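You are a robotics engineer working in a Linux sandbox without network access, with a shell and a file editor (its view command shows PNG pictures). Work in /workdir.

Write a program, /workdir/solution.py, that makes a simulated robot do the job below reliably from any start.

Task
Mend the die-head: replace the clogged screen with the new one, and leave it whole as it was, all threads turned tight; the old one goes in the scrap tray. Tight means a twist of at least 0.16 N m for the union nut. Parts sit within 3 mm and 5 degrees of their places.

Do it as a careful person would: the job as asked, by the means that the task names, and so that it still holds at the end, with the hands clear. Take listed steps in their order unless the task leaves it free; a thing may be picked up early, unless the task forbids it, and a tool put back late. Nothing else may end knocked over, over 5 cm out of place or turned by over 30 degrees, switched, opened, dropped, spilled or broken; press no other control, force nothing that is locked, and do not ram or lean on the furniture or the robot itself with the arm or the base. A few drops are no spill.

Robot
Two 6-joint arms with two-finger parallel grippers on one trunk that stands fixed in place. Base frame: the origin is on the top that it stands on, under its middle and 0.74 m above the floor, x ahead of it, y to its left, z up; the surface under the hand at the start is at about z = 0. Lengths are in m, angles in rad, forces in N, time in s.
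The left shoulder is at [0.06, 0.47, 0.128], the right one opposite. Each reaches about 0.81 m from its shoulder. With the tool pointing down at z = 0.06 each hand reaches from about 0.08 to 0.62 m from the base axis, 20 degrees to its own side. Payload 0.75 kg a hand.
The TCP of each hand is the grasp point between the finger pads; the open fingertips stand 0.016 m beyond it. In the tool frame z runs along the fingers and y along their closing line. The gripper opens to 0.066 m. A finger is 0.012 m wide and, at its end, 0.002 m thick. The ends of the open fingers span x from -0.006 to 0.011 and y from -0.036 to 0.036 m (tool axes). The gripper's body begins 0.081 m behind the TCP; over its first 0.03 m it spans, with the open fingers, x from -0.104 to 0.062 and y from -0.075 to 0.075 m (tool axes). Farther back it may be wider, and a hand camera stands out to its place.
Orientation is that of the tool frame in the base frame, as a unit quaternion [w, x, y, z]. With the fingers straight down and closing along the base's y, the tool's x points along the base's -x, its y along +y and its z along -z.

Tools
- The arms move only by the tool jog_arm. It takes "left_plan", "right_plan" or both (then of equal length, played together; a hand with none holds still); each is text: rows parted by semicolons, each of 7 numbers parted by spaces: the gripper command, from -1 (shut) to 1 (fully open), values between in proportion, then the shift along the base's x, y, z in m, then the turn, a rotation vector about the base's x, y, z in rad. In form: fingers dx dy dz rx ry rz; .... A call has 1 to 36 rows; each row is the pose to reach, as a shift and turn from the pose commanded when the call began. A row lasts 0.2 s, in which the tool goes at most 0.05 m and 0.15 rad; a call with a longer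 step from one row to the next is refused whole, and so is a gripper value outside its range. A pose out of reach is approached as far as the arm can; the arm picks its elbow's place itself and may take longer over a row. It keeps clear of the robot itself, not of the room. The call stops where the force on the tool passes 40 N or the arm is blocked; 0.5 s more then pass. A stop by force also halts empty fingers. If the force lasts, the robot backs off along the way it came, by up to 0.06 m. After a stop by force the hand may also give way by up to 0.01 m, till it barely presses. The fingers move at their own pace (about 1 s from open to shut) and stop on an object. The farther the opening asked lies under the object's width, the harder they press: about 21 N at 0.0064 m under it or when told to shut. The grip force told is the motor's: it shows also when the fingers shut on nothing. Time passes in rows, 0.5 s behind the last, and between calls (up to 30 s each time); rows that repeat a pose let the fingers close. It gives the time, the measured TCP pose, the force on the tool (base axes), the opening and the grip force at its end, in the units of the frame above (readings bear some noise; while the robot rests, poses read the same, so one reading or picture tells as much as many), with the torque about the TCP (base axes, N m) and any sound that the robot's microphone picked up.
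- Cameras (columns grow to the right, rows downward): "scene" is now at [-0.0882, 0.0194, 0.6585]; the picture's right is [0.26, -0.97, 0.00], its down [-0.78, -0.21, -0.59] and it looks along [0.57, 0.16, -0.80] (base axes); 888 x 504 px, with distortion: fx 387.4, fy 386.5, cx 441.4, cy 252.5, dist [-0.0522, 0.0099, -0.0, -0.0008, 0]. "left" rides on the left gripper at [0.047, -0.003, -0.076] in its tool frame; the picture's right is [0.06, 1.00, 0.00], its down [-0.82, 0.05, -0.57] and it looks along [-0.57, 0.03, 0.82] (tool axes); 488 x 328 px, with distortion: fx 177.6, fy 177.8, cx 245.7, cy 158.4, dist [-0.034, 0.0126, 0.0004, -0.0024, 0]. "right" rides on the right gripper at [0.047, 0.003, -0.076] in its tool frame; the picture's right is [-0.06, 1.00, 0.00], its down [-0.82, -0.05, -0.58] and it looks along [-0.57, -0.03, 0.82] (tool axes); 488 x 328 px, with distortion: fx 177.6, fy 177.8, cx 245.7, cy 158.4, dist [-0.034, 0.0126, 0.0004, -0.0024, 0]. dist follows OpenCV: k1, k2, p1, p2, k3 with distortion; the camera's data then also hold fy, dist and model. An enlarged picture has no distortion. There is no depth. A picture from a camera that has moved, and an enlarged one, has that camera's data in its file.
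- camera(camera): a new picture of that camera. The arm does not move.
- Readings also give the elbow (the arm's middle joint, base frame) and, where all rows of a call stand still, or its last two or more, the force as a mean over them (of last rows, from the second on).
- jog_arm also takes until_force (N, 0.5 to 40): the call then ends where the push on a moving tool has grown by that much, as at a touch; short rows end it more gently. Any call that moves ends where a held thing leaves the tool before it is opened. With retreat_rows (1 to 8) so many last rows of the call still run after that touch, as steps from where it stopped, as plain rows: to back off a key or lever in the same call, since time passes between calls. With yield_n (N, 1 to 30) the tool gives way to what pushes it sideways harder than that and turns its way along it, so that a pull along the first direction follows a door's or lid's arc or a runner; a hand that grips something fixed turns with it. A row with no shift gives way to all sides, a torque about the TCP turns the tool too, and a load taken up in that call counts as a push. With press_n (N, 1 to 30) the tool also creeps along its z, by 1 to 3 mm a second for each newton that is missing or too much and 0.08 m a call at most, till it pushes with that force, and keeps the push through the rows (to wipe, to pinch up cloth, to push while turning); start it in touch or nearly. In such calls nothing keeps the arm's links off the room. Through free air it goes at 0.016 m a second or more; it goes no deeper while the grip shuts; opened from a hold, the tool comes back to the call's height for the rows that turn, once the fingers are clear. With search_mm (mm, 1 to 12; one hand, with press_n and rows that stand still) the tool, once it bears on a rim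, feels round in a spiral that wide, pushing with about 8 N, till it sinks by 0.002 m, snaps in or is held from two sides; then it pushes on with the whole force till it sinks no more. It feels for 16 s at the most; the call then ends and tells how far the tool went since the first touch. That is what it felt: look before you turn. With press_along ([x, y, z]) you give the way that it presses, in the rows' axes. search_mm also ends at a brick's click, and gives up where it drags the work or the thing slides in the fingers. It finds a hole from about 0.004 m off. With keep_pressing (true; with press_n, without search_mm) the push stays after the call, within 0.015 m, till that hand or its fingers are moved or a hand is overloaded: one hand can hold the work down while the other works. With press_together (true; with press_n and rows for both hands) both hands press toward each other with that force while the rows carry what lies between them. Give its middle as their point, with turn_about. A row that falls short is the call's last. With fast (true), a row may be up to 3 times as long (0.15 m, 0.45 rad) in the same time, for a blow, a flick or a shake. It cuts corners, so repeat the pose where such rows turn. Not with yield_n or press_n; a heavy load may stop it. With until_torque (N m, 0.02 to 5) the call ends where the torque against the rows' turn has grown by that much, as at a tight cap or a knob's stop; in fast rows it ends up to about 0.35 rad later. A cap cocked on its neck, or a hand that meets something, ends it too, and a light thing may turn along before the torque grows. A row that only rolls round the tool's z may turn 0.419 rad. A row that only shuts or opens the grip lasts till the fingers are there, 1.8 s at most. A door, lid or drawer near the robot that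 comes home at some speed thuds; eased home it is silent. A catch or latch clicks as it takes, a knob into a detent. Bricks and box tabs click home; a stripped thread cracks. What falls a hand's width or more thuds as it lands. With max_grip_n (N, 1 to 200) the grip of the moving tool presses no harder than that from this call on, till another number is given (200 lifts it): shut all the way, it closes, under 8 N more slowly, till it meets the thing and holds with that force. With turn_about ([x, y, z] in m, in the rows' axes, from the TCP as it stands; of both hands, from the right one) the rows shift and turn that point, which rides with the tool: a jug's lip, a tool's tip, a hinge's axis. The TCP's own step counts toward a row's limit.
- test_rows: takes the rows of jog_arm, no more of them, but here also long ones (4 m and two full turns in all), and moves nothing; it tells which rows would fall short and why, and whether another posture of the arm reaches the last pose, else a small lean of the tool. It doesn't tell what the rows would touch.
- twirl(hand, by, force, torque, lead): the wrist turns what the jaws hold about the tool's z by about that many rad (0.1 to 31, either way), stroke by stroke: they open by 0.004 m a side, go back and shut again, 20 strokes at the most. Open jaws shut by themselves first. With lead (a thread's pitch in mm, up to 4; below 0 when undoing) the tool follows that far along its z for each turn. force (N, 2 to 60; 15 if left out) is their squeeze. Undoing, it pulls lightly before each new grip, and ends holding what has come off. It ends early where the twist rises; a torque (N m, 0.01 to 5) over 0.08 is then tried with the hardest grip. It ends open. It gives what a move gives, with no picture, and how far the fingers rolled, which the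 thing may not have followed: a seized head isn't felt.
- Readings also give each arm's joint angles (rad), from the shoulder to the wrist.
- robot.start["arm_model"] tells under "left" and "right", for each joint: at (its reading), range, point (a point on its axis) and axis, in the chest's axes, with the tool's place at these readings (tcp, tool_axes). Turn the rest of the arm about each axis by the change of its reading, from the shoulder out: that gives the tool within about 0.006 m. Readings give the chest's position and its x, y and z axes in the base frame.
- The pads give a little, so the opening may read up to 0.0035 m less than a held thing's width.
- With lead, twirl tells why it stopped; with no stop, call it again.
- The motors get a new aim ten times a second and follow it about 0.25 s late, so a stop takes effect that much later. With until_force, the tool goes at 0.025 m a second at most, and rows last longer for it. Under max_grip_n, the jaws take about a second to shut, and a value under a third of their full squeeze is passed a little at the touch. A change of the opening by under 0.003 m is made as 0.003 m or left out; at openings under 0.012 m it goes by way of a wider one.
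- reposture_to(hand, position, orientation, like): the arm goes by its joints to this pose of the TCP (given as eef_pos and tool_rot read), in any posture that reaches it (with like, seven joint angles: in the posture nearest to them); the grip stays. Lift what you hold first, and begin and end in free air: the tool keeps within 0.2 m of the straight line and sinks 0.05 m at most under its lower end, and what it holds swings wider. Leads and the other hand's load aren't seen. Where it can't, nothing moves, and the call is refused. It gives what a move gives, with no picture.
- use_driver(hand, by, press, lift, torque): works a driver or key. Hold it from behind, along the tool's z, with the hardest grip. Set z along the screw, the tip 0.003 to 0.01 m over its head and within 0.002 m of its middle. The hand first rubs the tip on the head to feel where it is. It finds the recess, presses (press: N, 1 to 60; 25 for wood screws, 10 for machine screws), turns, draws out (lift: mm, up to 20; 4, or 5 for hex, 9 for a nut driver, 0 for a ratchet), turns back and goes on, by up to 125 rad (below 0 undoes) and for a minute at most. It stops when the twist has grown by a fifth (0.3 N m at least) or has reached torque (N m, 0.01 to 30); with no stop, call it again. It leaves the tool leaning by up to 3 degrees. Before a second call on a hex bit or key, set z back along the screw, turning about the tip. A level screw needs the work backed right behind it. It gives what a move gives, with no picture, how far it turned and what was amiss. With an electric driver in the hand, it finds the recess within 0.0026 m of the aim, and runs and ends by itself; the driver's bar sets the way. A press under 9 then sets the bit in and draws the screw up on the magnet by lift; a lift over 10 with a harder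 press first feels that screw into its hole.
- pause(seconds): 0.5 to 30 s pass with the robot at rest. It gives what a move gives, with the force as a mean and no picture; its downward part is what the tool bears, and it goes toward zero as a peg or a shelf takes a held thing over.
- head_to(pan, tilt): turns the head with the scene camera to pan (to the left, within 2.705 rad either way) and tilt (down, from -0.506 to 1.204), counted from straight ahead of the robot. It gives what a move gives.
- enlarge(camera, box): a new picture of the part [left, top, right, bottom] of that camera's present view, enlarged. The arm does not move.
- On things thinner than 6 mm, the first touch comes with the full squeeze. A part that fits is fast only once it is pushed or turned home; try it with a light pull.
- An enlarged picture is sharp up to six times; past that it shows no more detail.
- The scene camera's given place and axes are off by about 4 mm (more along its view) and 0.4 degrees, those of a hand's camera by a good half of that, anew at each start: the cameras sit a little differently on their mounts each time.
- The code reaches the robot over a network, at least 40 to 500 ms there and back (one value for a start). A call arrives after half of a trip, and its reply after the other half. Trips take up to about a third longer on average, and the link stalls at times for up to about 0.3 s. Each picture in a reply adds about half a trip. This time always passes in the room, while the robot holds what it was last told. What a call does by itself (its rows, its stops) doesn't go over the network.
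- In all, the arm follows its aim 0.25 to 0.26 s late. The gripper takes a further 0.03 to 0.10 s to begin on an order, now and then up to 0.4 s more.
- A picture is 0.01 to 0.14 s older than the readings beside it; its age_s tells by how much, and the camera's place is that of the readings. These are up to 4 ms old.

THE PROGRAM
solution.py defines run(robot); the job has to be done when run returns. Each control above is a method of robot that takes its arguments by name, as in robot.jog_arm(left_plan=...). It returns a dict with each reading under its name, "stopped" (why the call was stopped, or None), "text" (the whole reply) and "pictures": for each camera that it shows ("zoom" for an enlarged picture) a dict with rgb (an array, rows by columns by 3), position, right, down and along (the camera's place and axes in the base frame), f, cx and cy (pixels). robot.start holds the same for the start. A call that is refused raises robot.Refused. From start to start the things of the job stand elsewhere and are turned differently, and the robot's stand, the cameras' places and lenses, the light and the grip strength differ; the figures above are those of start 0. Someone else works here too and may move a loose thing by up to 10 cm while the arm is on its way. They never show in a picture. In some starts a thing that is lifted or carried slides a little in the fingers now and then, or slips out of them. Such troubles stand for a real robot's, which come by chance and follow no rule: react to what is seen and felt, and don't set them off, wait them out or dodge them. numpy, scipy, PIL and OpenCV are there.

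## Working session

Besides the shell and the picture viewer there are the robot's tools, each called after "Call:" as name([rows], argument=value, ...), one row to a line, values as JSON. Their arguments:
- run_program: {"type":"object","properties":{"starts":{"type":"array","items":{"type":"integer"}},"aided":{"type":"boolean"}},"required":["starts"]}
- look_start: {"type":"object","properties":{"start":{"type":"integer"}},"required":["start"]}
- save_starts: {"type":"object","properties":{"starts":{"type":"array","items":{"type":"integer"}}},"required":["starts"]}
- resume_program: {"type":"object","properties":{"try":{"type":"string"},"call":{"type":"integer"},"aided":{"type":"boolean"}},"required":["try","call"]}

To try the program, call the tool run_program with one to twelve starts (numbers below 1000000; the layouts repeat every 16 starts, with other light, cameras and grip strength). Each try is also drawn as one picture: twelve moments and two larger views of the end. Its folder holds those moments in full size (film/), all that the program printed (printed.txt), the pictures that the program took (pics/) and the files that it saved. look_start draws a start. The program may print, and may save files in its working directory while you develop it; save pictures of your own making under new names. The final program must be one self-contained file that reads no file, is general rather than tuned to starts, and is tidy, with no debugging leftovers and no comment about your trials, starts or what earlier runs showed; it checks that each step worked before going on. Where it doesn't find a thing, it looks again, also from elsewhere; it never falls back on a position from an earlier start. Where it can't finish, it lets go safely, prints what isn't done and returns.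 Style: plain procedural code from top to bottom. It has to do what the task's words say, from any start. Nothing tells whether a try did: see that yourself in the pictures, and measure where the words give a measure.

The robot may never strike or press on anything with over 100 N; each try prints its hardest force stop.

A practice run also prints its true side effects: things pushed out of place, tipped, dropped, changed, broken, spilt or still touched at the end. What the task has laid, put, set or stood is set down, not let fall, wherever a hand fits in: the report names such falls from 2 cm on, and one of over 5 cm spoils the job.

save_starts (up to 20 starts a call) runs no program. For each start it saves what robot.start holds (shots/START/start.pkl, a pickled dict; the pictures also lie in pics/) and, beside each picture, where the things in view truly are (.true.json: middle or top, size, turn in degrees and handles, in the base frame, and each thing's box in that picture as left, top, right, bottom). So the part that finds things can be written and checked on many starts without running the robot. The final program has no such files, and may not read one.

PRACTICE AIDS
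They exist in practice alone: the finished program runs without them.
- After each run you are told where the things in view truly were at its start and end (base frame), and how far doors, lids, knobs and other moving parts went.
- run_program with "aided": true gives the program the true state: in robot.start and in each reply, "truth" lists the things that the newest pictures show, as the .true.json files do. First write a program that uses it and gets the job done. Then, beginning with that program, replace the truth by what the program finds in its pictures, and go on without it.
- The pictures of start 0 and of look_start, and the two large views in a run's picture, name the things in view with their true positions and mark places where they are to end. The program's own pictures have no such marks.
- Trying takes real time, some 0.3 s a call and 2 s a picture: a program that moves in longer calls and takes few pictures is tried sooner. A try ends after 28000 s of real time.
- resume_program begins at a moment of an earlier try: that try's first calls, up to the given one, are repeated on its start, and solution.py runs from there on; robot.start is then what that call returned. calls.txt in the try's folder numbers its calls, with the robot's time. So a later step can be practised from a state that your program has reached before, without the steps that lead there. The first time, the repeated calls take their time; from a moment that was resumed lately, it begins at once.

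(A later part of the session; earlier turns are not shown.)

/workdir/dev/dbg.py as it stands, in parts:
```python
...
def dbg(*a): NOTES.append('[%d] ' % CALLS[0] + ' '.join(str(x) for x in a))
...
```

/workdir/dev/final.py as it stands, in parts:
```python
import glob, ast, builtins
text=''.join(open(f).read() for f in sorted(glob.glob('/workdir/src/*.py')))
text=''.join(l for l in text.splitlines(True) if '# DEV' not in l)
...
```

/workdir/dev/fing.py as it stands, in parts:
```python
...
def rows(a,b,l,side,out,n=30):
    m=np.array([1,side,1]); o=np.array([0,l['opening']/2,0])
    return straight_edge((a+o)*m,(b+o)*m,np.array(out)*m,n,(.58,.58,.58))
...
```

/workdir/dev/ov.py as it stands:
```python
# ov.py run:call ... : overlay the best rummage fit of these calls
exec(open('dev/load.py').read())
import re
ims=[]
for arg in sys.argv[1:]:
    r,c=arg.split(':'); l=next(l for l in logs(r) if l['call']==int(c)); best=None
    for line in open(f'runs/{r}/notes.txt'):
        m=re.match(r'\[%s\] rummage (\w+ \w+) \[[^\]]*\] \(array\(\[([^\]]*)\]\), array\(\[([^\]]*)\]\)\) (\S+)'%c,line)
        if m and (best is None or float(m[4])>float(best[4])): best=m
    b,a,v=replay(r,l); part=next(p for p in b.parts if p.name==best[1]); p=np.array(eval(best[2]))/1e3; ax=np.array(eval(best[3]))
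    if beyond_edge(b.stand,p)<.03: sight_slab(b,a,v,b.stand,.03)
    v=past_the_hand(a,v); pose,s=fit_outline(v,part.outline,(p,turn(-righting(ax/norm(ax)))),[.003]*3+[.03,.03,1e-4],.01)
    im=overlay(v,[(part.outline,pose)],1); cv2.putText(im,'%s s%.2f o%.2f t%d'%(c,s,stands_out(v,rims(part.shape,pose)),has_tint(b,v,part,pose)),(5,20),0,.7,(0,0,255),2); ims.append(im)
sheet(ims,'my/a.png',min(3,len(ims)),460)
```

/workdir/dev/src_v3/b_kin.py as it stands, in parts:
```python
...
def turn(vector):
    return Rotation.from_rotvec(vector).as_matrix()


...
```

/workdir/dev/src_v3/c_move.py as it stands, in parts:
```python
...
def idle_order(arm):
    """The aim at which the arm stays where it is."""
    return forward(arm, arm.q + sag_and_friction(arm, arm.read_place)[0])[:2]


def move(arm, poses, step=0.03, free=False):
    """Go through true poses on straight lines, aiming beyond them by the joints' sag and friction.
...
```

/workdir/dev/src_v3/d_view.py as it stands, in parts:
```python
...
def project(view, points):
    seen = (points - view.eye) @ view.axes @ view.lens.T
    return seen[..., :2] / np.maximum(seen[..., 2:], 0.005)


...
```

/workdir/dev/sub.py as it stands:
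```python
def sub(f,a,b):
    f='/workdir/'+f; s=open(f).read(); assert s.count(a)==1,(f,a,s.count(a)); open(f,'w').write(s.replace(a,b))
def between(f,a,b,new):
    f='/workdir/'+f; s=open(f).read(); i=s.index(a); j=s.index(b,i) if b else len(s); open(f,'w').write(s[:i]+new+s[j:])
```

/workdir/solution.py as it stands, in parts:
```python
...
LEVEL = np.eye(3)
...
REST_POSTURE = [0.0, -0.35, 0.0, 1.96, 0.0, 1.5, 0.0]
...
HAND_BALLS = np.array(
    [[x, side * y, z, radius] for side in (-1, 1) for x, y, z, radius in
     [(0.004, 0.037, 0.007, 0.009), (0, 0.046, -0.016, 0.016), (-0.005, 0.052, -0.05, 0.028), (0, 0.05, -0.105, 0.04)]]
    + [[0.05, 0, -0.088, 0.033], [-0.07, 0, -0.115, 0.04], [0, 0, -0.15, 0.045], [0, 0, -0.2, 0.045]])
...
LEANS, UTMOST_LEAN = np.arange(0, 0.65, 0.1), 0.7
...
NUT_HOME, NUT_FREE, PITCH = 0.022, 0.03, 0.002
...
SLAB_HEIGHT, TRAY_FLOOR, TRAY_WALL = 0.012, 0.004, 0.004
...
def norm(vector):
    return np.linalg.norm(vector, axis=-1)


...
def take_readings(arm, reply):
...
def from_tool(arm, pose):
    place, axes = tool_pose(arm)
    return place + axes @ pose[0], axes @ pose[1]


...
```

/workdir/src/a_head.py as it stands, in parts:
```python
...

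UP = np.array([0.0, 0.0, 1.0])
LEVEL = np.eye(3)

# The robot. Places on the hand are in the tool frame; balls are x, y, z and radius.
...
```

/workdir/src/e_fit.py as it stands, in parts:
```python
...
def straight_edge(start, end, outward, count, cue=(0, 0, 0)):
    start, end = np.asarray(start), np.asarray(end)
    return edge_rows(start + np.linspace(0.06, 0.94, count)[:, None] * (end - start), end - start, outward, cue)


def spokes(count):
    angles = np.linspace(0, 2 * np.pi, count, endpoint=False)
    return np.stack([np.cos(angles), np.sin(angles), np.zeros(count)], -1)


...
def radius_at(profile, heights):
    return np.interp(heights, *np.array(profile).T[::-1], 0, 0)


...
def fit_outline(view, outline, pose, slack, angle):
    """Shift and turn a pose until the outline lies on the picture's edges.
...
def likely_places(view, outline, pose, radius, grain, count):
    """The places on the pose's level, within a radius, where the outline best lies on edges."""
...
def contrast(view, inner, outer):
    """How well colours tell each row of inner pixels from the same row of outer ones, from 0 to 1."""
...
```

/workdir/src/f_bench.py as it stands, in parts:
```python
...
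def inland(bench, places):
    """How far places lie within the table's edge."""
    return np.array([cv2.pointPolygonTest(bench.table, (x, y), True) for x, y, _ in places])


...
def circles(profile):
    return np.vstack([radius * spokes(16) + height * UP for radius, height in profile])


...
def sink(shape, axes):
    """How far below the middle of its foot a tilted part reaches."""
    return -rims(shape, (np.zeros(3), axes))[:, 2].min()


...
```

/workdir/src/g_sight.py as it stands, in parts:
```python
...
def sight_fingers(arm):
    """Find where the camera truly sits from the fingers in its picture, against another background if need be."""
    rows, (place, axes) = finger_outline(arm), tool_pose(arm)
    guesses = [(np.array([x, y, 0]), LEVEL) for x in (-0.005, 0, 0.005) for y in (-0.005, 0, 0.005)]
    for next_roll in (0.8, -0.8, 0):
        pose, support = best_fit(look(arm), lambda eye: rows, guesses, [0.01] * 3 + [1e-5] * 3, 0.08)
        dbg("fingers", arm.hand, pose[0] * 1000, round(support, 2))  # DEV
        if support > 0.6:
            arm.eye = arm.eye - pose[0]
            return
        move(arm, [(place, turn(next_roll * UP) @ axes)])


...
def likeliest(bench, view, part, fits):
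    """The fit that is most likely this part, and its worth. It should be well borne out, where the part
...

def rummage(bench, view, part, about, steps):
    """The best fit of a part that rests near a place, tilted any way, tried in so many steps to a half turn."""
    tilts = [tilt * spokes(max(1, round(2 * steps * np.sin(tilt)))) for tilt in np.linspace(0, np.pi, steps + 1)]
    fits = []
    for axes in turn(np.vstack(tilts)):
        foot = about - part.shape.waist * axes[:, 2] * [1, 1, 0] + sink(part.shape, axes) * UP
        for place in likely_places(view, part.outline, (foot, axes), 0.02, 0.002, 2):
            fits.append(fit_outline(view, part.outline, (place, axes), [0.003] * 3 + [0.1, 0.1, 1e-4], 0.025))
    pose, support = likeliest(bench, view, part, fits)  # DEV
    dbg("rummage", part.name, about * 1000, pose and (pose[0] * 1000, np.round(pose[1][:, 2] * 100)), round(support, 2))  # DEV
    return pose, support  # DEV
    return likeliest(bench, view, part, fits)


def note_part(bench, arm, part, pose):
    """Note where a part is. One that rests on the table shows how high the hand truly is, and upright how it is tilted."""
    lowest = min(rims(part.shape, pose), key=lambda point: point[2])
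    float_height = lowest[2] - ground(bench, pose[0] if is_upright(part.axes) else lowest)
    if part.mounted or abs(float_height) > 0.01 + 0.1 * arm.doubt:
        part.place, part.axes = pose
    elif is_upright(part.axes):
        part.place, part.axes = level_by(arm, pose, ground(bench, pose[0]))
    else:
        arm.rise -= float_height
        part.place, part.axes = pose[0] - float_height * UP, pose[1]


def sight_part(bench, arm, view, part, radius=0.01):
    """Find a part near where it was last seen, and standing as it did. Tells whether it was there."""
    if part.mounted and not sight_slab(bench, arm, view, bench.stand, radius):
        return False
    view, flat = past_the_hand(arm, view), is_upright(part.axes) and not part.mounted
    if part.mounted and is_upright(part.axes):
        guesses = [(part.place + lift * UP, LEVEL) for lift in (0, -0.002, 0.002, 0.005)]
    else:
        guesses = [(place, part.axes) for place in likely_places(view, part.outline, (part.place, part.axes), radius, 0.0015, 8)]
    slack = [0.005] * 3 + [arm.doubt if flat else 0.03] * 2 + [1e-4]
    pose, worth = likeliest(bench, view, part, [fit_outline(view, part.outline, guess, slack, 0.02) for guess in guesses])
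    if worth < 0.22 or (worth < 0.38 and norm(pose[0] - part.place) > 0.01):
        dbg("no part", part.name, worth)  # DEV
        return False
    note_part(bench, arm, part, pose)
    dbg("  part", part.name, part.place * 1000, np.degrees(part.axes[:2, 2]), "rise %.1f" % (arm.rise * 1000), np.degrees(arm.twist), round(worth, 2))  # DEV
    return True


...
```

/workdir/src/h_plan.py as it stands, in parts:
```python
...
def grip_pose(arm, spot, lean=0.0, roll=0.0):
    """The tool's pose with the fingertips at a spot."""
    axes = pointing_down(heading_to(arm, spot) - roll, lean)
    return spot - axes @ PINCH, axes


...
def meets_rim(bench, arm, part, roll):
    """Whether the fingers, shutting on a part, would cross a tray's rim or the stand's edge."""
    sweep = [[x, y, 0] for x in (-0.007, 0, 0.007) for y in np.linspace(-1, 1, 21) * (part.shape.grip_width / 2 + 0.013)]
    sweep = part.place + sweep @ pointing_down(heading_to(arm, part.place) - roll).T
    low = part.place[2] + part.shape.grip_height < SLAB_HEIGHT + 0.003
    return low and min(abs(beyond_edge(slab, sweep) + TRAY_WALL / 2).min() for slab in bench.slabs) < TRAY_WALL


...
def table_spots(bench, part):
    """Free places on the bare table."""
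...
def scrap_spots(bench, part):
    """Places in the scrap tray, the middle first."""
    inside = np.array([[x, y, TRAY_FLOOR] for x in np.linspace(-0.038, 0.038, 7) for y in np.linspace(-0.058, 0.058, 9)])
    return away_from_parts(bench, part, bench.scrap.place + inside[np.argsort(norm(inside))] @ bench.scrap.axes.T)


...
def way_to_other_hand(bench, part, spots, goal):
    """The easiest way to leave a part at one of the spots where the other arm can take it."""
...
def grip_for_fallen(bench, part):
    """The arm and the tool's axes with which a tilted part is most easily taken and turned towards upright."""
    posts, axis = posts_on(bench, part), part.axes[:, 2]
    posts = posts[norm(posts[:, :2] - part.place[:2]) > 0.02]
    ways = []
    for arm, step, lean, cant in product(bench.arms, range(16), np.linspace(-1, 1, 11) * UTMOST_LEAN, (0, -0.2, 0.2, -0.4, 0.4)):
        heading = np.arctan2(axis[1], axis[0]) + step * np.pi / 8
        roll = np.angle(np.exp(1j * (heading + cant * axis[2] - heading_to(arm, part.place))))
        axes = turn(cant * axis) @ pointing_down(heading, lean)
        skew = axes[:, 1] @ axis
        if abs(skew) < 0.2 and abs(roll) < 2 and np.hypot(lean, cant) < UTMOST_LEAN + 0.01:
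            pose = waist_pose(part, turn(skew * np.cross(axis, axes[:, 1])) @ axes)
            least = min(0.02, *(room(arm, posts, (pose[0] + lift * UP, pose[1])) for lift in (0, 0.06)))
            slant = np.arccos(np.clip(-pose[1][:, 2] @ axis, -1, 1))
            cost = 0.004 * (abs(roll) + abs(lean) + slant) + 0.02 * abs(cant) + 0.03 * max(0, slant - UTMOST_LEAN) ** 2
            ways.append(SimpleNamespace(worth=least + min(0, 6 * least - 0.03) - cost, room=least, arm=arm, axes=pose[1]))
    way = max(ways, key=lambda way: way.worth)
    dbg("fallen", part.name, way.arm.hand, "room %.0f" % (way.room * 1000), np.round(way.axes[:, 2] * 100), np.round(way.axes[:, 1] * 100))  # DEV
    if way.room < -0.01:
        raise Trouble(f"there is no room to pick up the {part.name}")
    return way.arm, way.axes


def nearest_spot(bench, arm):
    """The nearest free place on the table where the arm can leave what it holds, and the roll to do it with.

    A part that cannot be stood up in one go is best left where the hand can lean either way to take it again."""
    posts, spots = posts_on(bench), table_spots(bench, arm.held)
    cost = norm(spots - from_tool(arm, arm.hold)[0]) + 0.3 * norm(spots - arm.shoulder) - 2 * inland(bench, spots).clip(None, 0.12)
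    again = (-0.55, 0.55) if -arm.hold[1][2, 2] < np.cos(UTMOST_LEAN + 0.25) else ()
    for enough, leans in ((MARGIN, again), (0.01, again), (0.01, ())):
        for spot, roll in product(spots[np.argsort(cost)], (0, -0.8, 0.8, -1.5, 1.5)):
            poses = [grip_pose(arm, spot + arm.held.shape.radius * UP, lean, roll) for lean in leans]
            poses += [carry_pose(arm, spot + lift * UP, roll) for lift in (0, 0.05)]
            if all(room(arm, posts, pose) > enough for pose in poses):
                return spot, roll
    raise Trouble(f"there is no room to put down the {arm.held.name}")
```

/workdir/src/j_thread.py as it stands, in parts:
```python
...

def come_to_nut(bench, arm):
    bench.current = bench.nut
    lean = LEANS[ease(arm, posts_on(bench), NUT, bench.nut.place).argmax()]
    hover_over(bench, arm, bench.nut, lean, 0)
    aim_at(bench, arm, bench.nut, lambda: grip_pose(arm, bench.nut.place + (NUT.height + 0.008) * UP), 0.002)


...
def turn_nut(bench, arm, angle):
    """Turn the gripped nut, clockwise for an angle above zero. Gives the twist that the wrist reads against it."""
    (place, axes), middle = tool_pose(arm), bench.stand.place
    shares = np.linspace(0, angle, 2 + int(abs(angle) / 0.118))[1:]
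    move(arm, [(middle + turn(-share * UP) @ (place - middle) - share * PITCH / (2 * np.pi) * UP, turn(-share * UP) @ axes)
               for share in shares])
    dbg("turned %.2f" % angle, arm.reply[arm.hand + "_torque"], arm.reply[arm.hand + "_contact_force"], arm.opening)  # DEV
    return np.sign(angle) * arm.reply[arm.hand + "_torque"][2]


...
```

View /workdir/my/a.png

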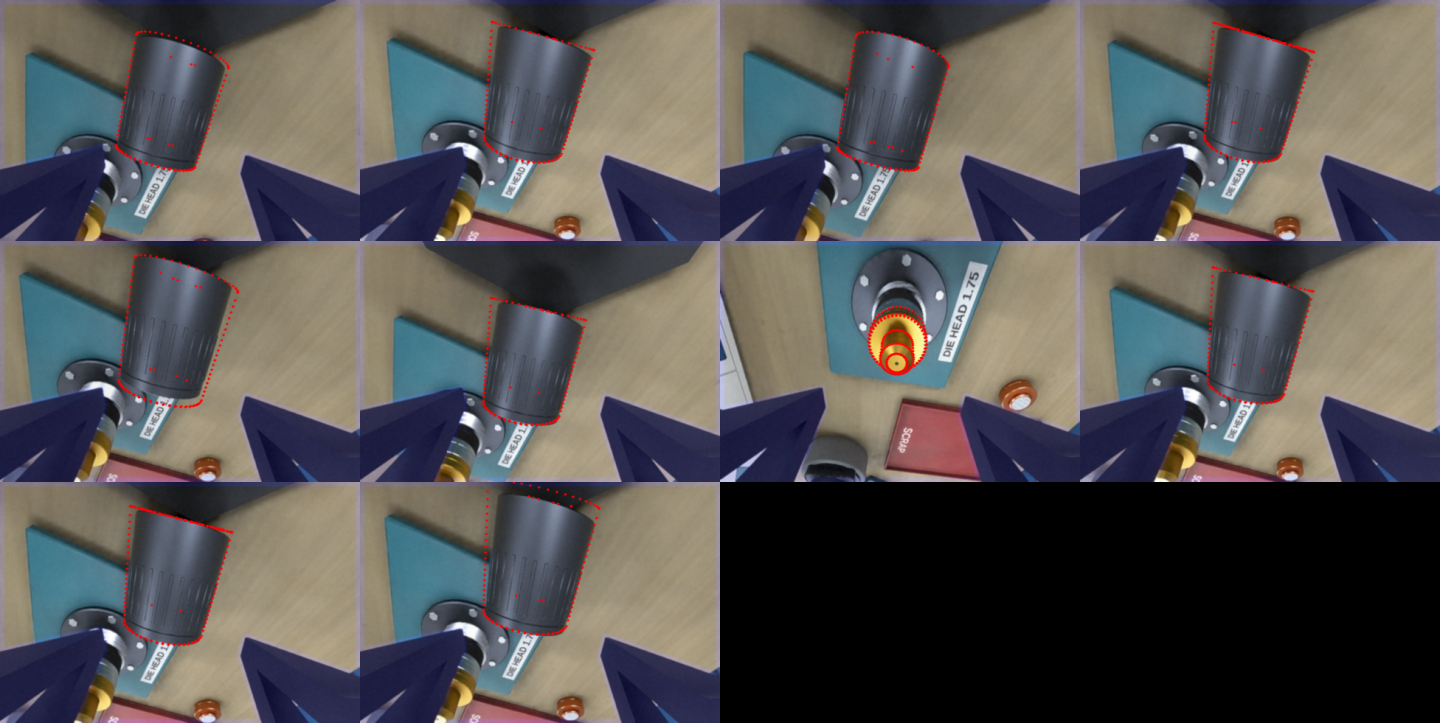

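```bash
cd /workdir && python - <<'E'
exec(open('dev/sub.py').read())
between('src/g_sight.py','def rummage','def note_part','''def rummage(bench, view, part, about, steps):
    """The best fit of a part that rests near a place, tilted any way, tried in so many steps to a half turn."""
    tilts = [tilt * spokes(max(1, round(2 * steps * np.sin(tilt)))) for tilt in np.linspace(0, np.pi, steps + 1)]
    slack, fits = [0.003] * 3 + [0.1, 0.1, 1e-4], []
    for axes in turn(np.vstack(tilts)):
        foot = about - part.shape.waist * axes[:, 2] * FLAT + sink(part.shape, axes) * UP
        for place in likely_places(view, part.outline, (foot, axes), 0.02, 0.002, 2):
            fits.append(fit_outline(view, part.outline, (place, axes), slack, 0.025))
    fits.sort(key=lambda fit: -fit[1])
    fits += [fit_outline(view, part.outline, pose, slack, 0.015) for pose, _ in fits[:8]]
    pose, support = likeliest(bench, view, part, fits)  # DEV
    dbg("rummage", part.name, about * 1000, pose and (pose[0] * 1000, np.round(pose[1][:, 2] * 100)), round(support, 2))  # DEV
    return pose, support  # DEV
    return likeliest(bench, view, part, fits)


''')
import glob,re
for f in glob.glob('src/*.py'):
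    s=open(f).read(); open(f,'w').write(s.replace('* [1, 1, 0]','* FLAT'))
sub('src/a_head.py','UP = np.array([0.0, 0.0, 1.0])\n','UP = np.array([0.0, 0.0, 1.0])\nFLAT = np.array([1.0, 1.0, 0.0])\n')
E
sed -i 's/has_tint/tint_match/' dev/ov.py dev/t17.py
python dev/final.py; awk 'length>120 {print FILENAME": "$0}' src/*.py | grep -v "# DEV"
```

```text
unused: set()
sight_fingers unused {'eye'}
sight_part shadows {'lift'}
grip_for_fallen shadows {'lift'}
nearest_spot shadows {'lift'}
1670 lines; long: [(211, 127), (274, 131), (291, 121), (355, 126), (368, 125), (445, 128), (523, 126), (600, 125), (876, 123), (896, 129), (898, 122), (908, 130), (942, 130), (949, 128), (972, 121), (1003, 121), (1019, 128), (1064, 121), (1080, 126), (1100, 132), (1118, 129), (1128, 122), (1140, 131), (1354, 130), (1405, 121), (1464, 123), (1475, 123), (1494, 121)]
src/c_move.py:         poses.append((arm.shoulder + waist @ (start[0] + share * shift - arm.shoulder), waist @ turn(share * tilt) @ start[1]))
src/c_move.py:     take_readings(arm, arm.robot.reposture_to(hand=arm.hand, position=place.tolist(), orientation=[w, x, y, z], like=REST_POSTURE))
src/d_view.py:         maps = cv2.initUndistortRectifyMap(lens, np.array(picture["dist"]), None, lens, usable.shape[::-1], cv2.CV_32FC1)
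src/e_fit.py:     rays = points[:, None] + np.geomspace(0.0005, 0.07, 30)[:, None] * ((eye - points) / norm(eye - points)[:, None])[:, None]
src/e_fit.py:                 rows.append(straight_edge(out * radius + low * UP, out * radius + high * UP, out, int((high - low) / 0.003)))
src/e_fit.py:         nudged = np.array([points + 1e-5 * unit for unit in LEVEL] + [points + 1e-5 * np.cross(unit, points) for unit in LEVEL])
src/e_fit.py:     rings = [np.vstack([size * share * spokes(14) for share in shares]) @ view.axes.T for shares in ((0.35, 0.7), (1.4, 1.7))]
src/f_bench.py:     wall = place + circles(zip((radius_at(shape.profile, heights) + radius_at(shape.hollow, heights)) / 2, heights)) @ axes.T
src/g_sight.py:     """Note where a part is. One that rests on the table shows how high the hand truly is, and upright how it is tilted."""
src/g_sight.py:         guesses = [(place, part.axes) for place in likely_places(view, part.outline, (part.place, part.axes), radius, 0.0015, 8)]
src/g_sight.py:     pose, worth = likeliest(bench, view, part, [fit_outline(view, part.outline, guess, slack, 0.02) for guess in guesses])
src/g_sight.py:     for swings, slides, enough in (((0, -0.1, 0.1), (0, 0.004), 0.55), (np.arange(-0.9, 1, 0.1), (0, 0.004, 0.008, 0.012), 0.35)):
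src/h_plan.py:     """How far the arm and what it holds are from the posts, and the arm from being stretched, folded or straight at the wrist."""
src/h_plan.py:     middles = np.vstack([place + HAND_BALLS[:, :3] @ axes.T, np.linspace(elbow, wrist, 9), np.linspace(elbow, arm.shoulder, 6)])
src/h_plan.py:     """Poses that lead to a goal: with a part in the hand low, over the table, and round things rather than over them."""
src/h_plan.py:     sweep = [[x, y, 0] for x in (-0.007, 0, 0.007) for y in np.linspace(-1, 1, 21) * (part.shape.grip_width / 2 + 0.013)]
src/h_plan.py:     table = np.array([ease(arm, posts, part.shape, part.place, roll) - (0.02 + 0.05 * LEANS) * meets_rim(bench, arm, part, roll)
src/h_plan.py:     inside = np.array([[x, y, TRAY_FLOOR] for x in np.linspace(-0.038, 0.038, 7) for y in np.linspace(-0.058, 0.058, 9)])
src/h_plan.py:     return SimpleNamespace(arm=arm, lean=LEANS[lean], roll=rolls[lean], spot=spots[spot], ease=table[lean, spot], direct=True)
src/h_plan.py:         by_table, by_tray = (way_to_other_hand(bench, part, common(bench, part), spots[0]) for common in (table_spots, scrap_spots))
src/h_plan.py:     for arm, step, lean, cant in product(bench.arms, range(16), np.linspace(-1, 1, 11) * UTMOST_LEAN, (0, -0.2, 0.2, -0.4, 0.4)):
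src/h_plan.py:             ways.append(SimpleNamespace(worth=least + min(0, 6 * least - 0.03) - cost, room=least, arm=arm, axes=pose[1]))
src/h_plan.py:     cost = norm(spots - from_tool(arm, arm.hold)[0]) + 0.3 * norm(spots - arm.shoulder) - 2 * inland(bench, spots).clip(None, 0.12)
src/i_handle.py:     """Point an open hand at a place from a height, leaning a little if it can. Gives the arm, if one gets there, and its view."""
src/i_handle.py:     """Where to look for a part, and how sure to be of it: where it was, where the table has changed, then all around."""
src/j_thread.py:     move(arm, [grip_pose(arm, above, 0, each) for each in np.linspace(now, roll, 2 + int(abs(roll - now) / 0.118))], 0.008)
src/j_thread.py:     move(arm, [(middle + turn(-share * UP) @ (place - middle) - share * PITCH / (2 * np.pi) * UP, turn(-share * UP) @ axes)
src/j_thread.py:     """Make a stroke in short steps, feeling for the thread's end. Tells whether the nut has come up tight against it."""
```

```bash
cd /workdir && cp -r src dev/src_v4 && python - <<'E'
exec(open('dev/sub.py').read())
sub('src/c_move.py','''        poses.append((arm.shoulder + waist @ (start[0] + share * shift - arm.shoulder), waist @ turn(share * tilt) @ start[1]))
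''','''        place = arm.shoulder + waist @ (start[0] + share * shift - arm.shoulder)
        poses.append((place, waist @ turn(share * tilt) @ start[1]))
''')
sub('src/c_move.py','''    take_readings(arm, arm.robot.reposture_to(hand=arm.hand, position=place.tolist(), orientation=[w, x, y, z], like=REST_POSTURE))
    arm.order = idle_order(arm) if arm.reply["stopped"] else (place, axes)
''','''    reply = arm.robot.reposture_to(hand=arm.hand, position=place.tolist(), orientation=[w, x, y, z], like=REST_POSTURE)
    take_readings(arm, reply)
    arm.order = idle_order(arm) if reply["stopped"] else (place, axes)
''')
sub('src/d_view.py','''        maps = cv2.initUndistortRectifyMap(lens, np.array(picture["dist"]), None, lens, usable.shape[::-1], cv2.CV_32FC1)
''','''        size = usable.shape[::-1]
        maps = cv2.initUndistortRectifyMap(lens, np.array(picture["dist"]), None, lens, size, cv2.CV_32FC1)
''')
sub('src/e_fit.py','''    rays = points[:, None] + np.geomspace(0.0005, 0.07, 30)[:, None] * ((eye - points) / norm(eye - points)[:, None])[:, None]
''','''    to_eye = (eye - points) / norm(eye - points)[:, None]
    rays = points[:, None] + np.geomspace(0.0005, 0.07, 30)[:, None] * to_eye[:, None]
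''')
sub('src/e_fit.py','''                rows.append(straight_edge(out * radius + low * UP, out * radius + high * UP, out, int((high - low) / 0.003)))
''','''                ends = out * radius + low * UP, out * radius + high * UP
                rows.append(straight_edge(*ends, out, int((high - low) / 0.003)))
''')
sub('src/e_fit.py','''        nudged = np.array([points + 1e-5 * unit for unit in LEVEL] + [points + 1e-5 * np.cross(unit, points) for unit in LEVEL])
''','''        nudges = 1e-5 * LEVEL[:, None]
        nudged = np.vstack([points + nudges, points + np.cross(nudges, points)])
''')
sub('src/e_fit.py','''    rings = [np.vstack([size * share * spokes(14) for share in shares]) @ view.axes.T for shares in ((0.35, 0.7), (1.4, 1.7))]
    score = contrast(view, *(project(view, places.reshape(-1, 1, 3) + ring) for ring in rings))
''','''    rings = np.vstack([size * share * spokes(14) for share in (0.35, 0.7, 1.4, 1.7)]) @ view.axes.T
    inner, outer = np.hsplit(project(view, places.reshape(-1, 1, 3) + rings), 2)
    score = contrast(view, inner, outer)
''')
sub('src/f_bench.py','''    wall = place + circles(zip((radius_at(shape.profile, heights) + radius_at(shape.hollow, heights)) / 2, heights)) @ axes.T
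''','''    radii = (radius_at(shape.profile, heights) + radius_at(shape.hollow, heights)) / 2
    wall = place + circles(zip(radii, heights)) @ axes.T
''')
sub('src/g_sight.py','''    """Note where a part is. One that rests on the table shows how high the hand truly is, and upright how it is tilted."""
''','''    """Note where a part is. One that rests on the table shows the hand's true height, and upright its tilt, too."""
''')
between('src/g_sight.py','''        guesses = [(part.place + lift * UP, LEVEL)''','''    if worth < 0.22 or''','''        guesses = [(part.place + rise * UP, LEVEL) for rise in (0, -0.002, 0.002, 0.005)]
    else:
        places = likely_places(view, part.outline, (part.place, part.axes), radius, 0.0015, 8)
        guesses = [(place, part.axes) for place in places]
    slack = [0.005] * 3 + [arm.doubt if flat else 0.03] * 2 + [1e-4]
    fits = [fit_outline(view, part.outline, guess, slack, 0.02) for guess in guesses]
    pose, worth = likeliest(bench, view, part, fits)
''')
sub('src/g_sight.py','''    for swings, slides, enough in (((0, -0.1, 0.1), (0, 0.004), 0.55), (np.arange(-0.9, 1, 0.1), (0, 0.004, 0.008, 0.012), 0.35)):
''','''    nearby = (0, -0.1, 0.1), (0, 0.004), 0.55
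    anywhere = np.arange(-0.9, 1, 0.1), (0, 0.004, 0.008, 0.012), 0.35
    for swings, slides, enough in (nearby, anywhere):
''')
sub('src/g_sight.py','lambda eye: rows','lambda _: rows')
sub('src/h_plan.py','''    """How far the arm and what it holds are from the posts, and the arm from being stretched, folded or straight at the wrist."""
''','''    """How far the arm and what it holds are from the posts, or, if that is less, how far the arm is
    from being stretched out, folded up or straight at the wrist."""
''')
sub('src/h_plan.py','''    middles = np.vstack([place + HAND_BALLS[:, :3] @ axes.T, np.linspace(elbow, wrist, 9), np.linspace(elbow, arm.shoulder, 6)])
''','''    links = np.linspace(elbow, wrist, 9), np.linspace(elbow, arm.shoulder, 6)
    middles = np.vstack([place + HAND_BALLS[:, :3] @ axes.T, *links])
''')
sub('src/h_plan.py','''    """Poses that lead to a goal: with a part in the hand low, over the table, and round things rather than over them."""
''','''    """Poses that lead to a goal. A part is carried low, above the table, and round things rather than over them."""
''')
sub('src/h_plan.py','''    sweep = [[x, y, 0] for x in (-0.007, 0, 0.007) for y in np.linspace(-1, 1, 21) * (part.shape.grip_width / 2 + 0.013)]
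''','''    reach = part.shape.grip_width / 2 + 0.013
    sweep = [[x, y, 0] for x in (-0.007, 0, 0.007) for y in np.linspace(-reach, reach, 21)]
''')
sub('src/h_plan.py','''    table = np.array([ease(arm, posts, part.shape, part.place, roll) - (0.02 + 0.05 * LEANS) * meets_rim(bench, arm, part, roll)
                      for roll in rolls])
''','''    table = np.array([ease(arm, posts, part.shape, part.place, roll) for roll in rolls])
    table -= np.outer([meets_rim(bench, arm, part, roll) for roll in rolls], 0.02 + 0.05 * LEANS)
''')
sub('src/h_plan.py','''    inside = np.array([[x, y, TRAY_FLOOR] for x in np.linspace(-0.038, 0.038, 7) for y in np.linspace(-0.058, 0.058, 9)])
''','''    inside = np.array(list(product(np.linspace(-0.038, 0.038, 7), np.linspace(-0.058, 0.058, 9), [TRAY_FLOOR])))
''')
sub('src/h_plan.py','''    return SimpleNamespace(arm=arm, lean=LEANS[lean], roll=rolls[lean], spot=spots[spot], ease=table[lean, spot], direct=True)
''','''    return SimpleNamespace(arm=arm, lean=LEANS[lean], roll=rolls[lean], spot=spots[spot],
                           ease=table[lean, spot], direct=True)
''')
sub('src/h_plan.py','''        by_table, by_tray = (way_to_other_hand(bench, part, common(bench, part), spots[0]) for common in (table_spots, scrap_spots))
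''','''        by_table = way_to_other_hand(bench, part, table_spots(bench, part), spots[0])
        by_tray = way_to_other_hand(bench, part, scrap_spots(bench, part), spots[0])
''')
sub('src/h_plan.py','''    ways = []
    for arm, step, lean, cant in product(bench.arms, range(16), np.linspace(-1, 1, 11) * UTMOST_LEAN, (0, -0.2, 0.2, -0.4, 0.4)):
''','''    leans, ways = np.linspace(-UTMOST_LEAN, UTMOST_LEAN, 11), []
    for arm, step, lean, cant in product(bench.arms, range(16), leans, (0, -0.2, 0.2, -0.4, 0.4)):
''')
sub('src/h_plan.py','(pose[0] + lift * UP, pose[1])) for lift in (0, 0.06)','(pose[0] + rise * UP, pose[1])) for rise in (0, 0.06)')
sub('src/h_plan.py','''            ways.append(SimpleNamespace(worth=least + min(0, 6 * least - 0.03) - cost, room=least, arm=arm, axes=pose[1]))
''','''            worth = least + min(0, 6 * least - 0.03) - cost
            ways.append(SimpleNamespace(worth=worth, room=least, arm=arm, axes=pose[1]))
''')
sub('src/h_plan.py','''    cost = norm(spots - from_tool(arm, arm.hold)[0]) + 0.3 * norm(spots - arm.shoulder) - 2 * inland(bench, spots).clip(None, 0.12)
''','''    cost = norm(spots - from_tool(arm, arm.hold)[0]) + 0.3 * norm(spots - arm.shoulder)
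    cost -= 2 * inland(bench, spots).clip(None, 0.12)
''')
sub('src/h_plan.py','spot + lift * UP, roll) for lift in (0, 0.05)','spot + rise * UP, roll) for rise in (0, 0.05)')
sub('src/i_handle.py','''    """Point an open hand at a place from a height, leaning a little if it can. Gives the arm, if one gets there, and its view."""
''','''    """Point an open hand at a place from a height. Gives the arm, if one gets there, and its view."""
''')
sub('src/i_handle.py','''    """Where to look for a part, and how sure to be of it: where it was, where the table has changed, then all around."""
''','''    """Where to look for a part, and how sure to be: where it was, where the table has changed, then all around."""
''')
sub('src/j_thread.py','''    move(arm, [grip_pose(arm, above, 0, each) for each in np.linspace(now, roll, 2 + int(abs(roll - now) / 0.118))], 0.008)
''','''    move(arm, [grip_pose(arm, above, 0, each) for each in roll_steps(now, roll)], 0.008)
''')
sub('src/j_thread.py','''    shares = np.linspace(0, angle, 2 + int(abs(angle) / 0.118))[1:]
    move(arm, [(middle + turn(-share * UP) @ (place - middle) - share * PITCH / (2 * np.pi) * UP, turn(-share * UP) @ axes)
               for share in shares])
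''','''    steps = np.outer(roll_steps(0, angle)[1:], -UP)
    move(arm, [(middle + turn(step) @ (place - middle) + step * PITCH / (2 * np.pi), turn(step) @ axes)
               for step in steps])
''')
sub('src/j_thread.py','def come_to_nut','''def roll_steps(start, end):
    return np.linspace(start, end, 2 + int(abs(end - start) / 0.118))


def come_to_nut''')
sub('src/j_thread.py','''Tells whether the nut has come up tight against it.''','''Tells whether the nut is tight against it.''')
E
python dev/final.py && dev/build.sh && echo "SLIP.update(carry=.45, axis=.1, seed=3)" >> solution.py
```

```text
unused: set()
1693 lines; long: []
```

Call:
run_program(starts=[100,109,4,14], aided=true)

```text
start 100: the program ran to its end; ended at 1618 s after 894 calls; force stops 0; side effects: none; picture: runs/036_start100/film.png
truly, at the start (base frame, m): die head stand middle [0.557, 0.259, 0.02], turned 72.0 degrees; new screen middle [0.565, -0.187, 0.015], turned -78.0 degrees; strand die middle [0.557, 0.259, 0.083], turned 72.0 degrees; union nut middle [0.557, 0.259, 0.053], turned 72.0 degrees; scrap tray top [0.574, 0.019, 0.004], turned 143.0 degrees; die head leaflet middle [0.206, 0.019, 0.133], turned 93.0 degrees; spares tray middle [0.515, -0.248, 0.006], turned 93.0 degrees; scrap tray middle [0.574, 0.019, 0.006], turned 143.0 degrees
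truly, at the end (base frame, m): die head stand middle [0.557, 0.259, 0.02], turned 72.0 degrees; strand die middle [0.558, 0.259, 0.083], turned 74.0 degrees; union nut middle [0.557, 0.259, 0.053], turned -27.0 degrees; clogged screen middle [0.554, 0.035, 0.015], turned 52.0 degrees; scrap tray top [0.574, 0.019, 0.004], turned 143.0 degrees; spares tray middle [0.515, -0.248, 0.006], turned 93.0 degrees
Mishap: injected new screen
Mishap: injected union nut
Mishap: injected breaker plate
Mishap: injected new screen
Mishap: injected new screen
Mishap: injected new screen
The new screen is in, the union nut is tight, and the clogged screen is in the scrap tray.
ENDED 894 t 1616.7

start 109: the program ran to its end; ended at 1451 s after 709 calls; force stops 0; side effects: none; picture: runs/036_start109/film.png
truly, at the start (base frame, m): die head stand middle [0.067, 0.247, 0.02], turned 90.0 degrees; new screen middle [0.062, -0.144, 0.015], turned -104.0 degrees; strand die middle [0.067, 0.247, 0.083], turned 90.0 degrees; union nut middle [0.067, 0.247, 0.053], turned 90.0 degrees; scrap tray top [0.183, 0.058, 0.004], turned -92.0 degrees
truly, at the end (base frame, m): die head stand middle [0.067, 0.248, 0.02], turned 90.0 degrees; strand die middle [0.067, 0.248, 0.083], turned 89.0 degrees; union nut middle [0.067, 0.248, 0.053], turned -65.0 degrees; clogged screen middle [0.185, 0.059, 0.015], turned 105.0 degrees; scrap tray top [0.183, 0.058, 0.004], turned -92.0 degrees
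Mishap: injected new screen
Mishap: injected new screen
Mishap: injected new screen
Mishap: injected new screen
Mishap: the new screen has slipped from the hand
Mishap: injected new screen
Mishap: injected new screen
The new screen is in, the union nut is tight, and the clogged screen is in the scrap tray.
ENDED 709 t 1448.5

start 4: the program ran to its end; ended at 1637 s after 805 calls; force stops 0; side effects: none; picture: runs/036_start4/film.png
truly, at the start (base frame, m): die head stand middle [0.557, 0.259, 0.02], turned 72.0 degrees; new screen middle [0.565, -0.187, 0.015], turned -78.0 degrees; strand die middle [0.557, 0.259, 0.083], turned 72.0 degrees; union nut middle [0.557, 0.259, 0.053], turned 72.0 degrees; scrap tray top [0.574, 0.019, 0.004], turned 143.0 degrees; die head leaflet middle [0.206, 0.019, 0.133], turned 93.0 degrees; scrap tray middle [0.574, 0.019, 0.006], turned 143.0 degrees; spares tray middle [0.515, -0.248, 0.006], turned 93.0 degrees
truly, at the end (base frame, m): die head stand middle [0.557, 0.259, 0.02], turned 72.0 degrees; strand die middle [0.558, 0.259, 0.083], turned 35.0 degrees; union nut middle [0.557, 0.259, 0.053], turned -115.0 degrees; clogged screen middle [0.529, 0.057, 0.015], turned 53.0 degrees; scrap tray top [0.573, 0.02, 0.004], turned 143.0 degrees; spares tray middle [0.515, -0.248, 0.006], turned 93.0 degrees
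Mishap: injected new screen
Mishap: injected new screen
Mishap: the strand die has slipped from the hand
Mishap: the new screen has slipped from the hand
Mishap: injected new screen
Mishap: injected breaker plate
Mishap: injected union nut
Mishap: injected union nut
The new screen is in, the union nut is tight, and the clogged screen is in the scrap tray.
ENDED 805 t 1635.3

start 14: the program ran to its end; ended at 1621 s after 1006 calls; force stops 0; side effects: none; picture: runs/036_start14/film.png
truly, at the start (base frame, m): die head stand middle [0.479, 0.271, 0.02], turned 93.0 degrees; new screen middle [0.43, -0.204, 0.015], turned 80.0 degrees; strand die middle [0.479, 0.271, 0.083], turned 93.0 degrees; union nut middle [0.479, 0.271, 0.053], turned 93.0 degrees; scrap tray top [0.461, 0.04, 0.004], turned -135.0 degrees; spares tray middle [0.501, -0.248, 0.006], turned 101.0 degrees; die head leaflet middle [0.198, 0.047, 0.133], turned 88.0 degrees; scrap tray middle [0.461, 0.04, 0.006], turned -135.0 degrees
truly, at the end (base frame, m): die head stand middle [0.48, 0.271, 0.02], turned 93.0 degrees; strand die middle [0.481, 0.271, 0.083], turned 94.0 degrees; union nut middle [0.48, 0.271, 0.053], turned 66.0 degrees; clogged screen middle [0.439, 0.096, 0.015], turned -40.0 degrees; scrap tray top [0.461, 0.04, 0.004], turned -135.0 degrees; spares tray middle [0.501, -0.248, 0.006], turned 101.0 degrees
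Mishap: injected union nut
Mishap: injected union nut
Mishap: injected union nut
Mishap: injected breaker plate
Mishap: injected breaker plate
Mishap: injected clogged screen
Mishap: the hand does not get to the clogged screen
Mishap: the hand does not get to the clogged screen
Mishap: the hand does not get to the clogged screen
Mishap: the hand does not get to the clogged screen
The new screen is in, the union nut is tight, and the clogged screen is in the scrap tray.
ENDED 1006 t 1620.8
```

```bash
cd /workdir; grep -n "INJECT\|MISHAP\|=====" runs/036_start14/notes.txt | cut -c1-150 | tail -22
```

```text
375:[294] ===== take_apart 3 t 546.0
435:[346] INJECT breaker plate [531.4 336.8  49. ]
436:[347] MISHAP injected breaker plate
438:[347] ===== take_apart 4 t 629.3
464:[373] INJECT breaker plate [550.2 363.5  38.5]
465:[374] MISHAP injected breaker plate
467:[374] ===== take_apart 5 t 684.6
502:[411] ===== scrap_old_screen 0 t 750.4
527:[428] INJECT clogged screen [500.9 194.6  29.9]
528:[429] MISHAP injected clogged screen
530:[429] ===== scrap_old_screen 1 t 772.0
593:[487] MISHAP the hand does not get to the clogged screen
595:[487] ===== scrap_old_screen 2 t 855.8
662:[546] MISHAP the hand does not get to the clogged screen
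664:[546] ===== scrap_old_screen 3 t 940.1
731:[605] MISHAP the hand does not get to the clogged screen
733:[605] ===== scrap_old_screen 4 t 1024.7
799:[663] MISHAP the hand does not get to the clogged screen
801:[663] ===== scrap_old_screen 5 t 1107.4
914:[770] ===== put_together 0 t 1297.8
1108:[898] ===== tighten 0 t 1434.9
1226:[1001] ===== check_result 0 t 1614.4
```

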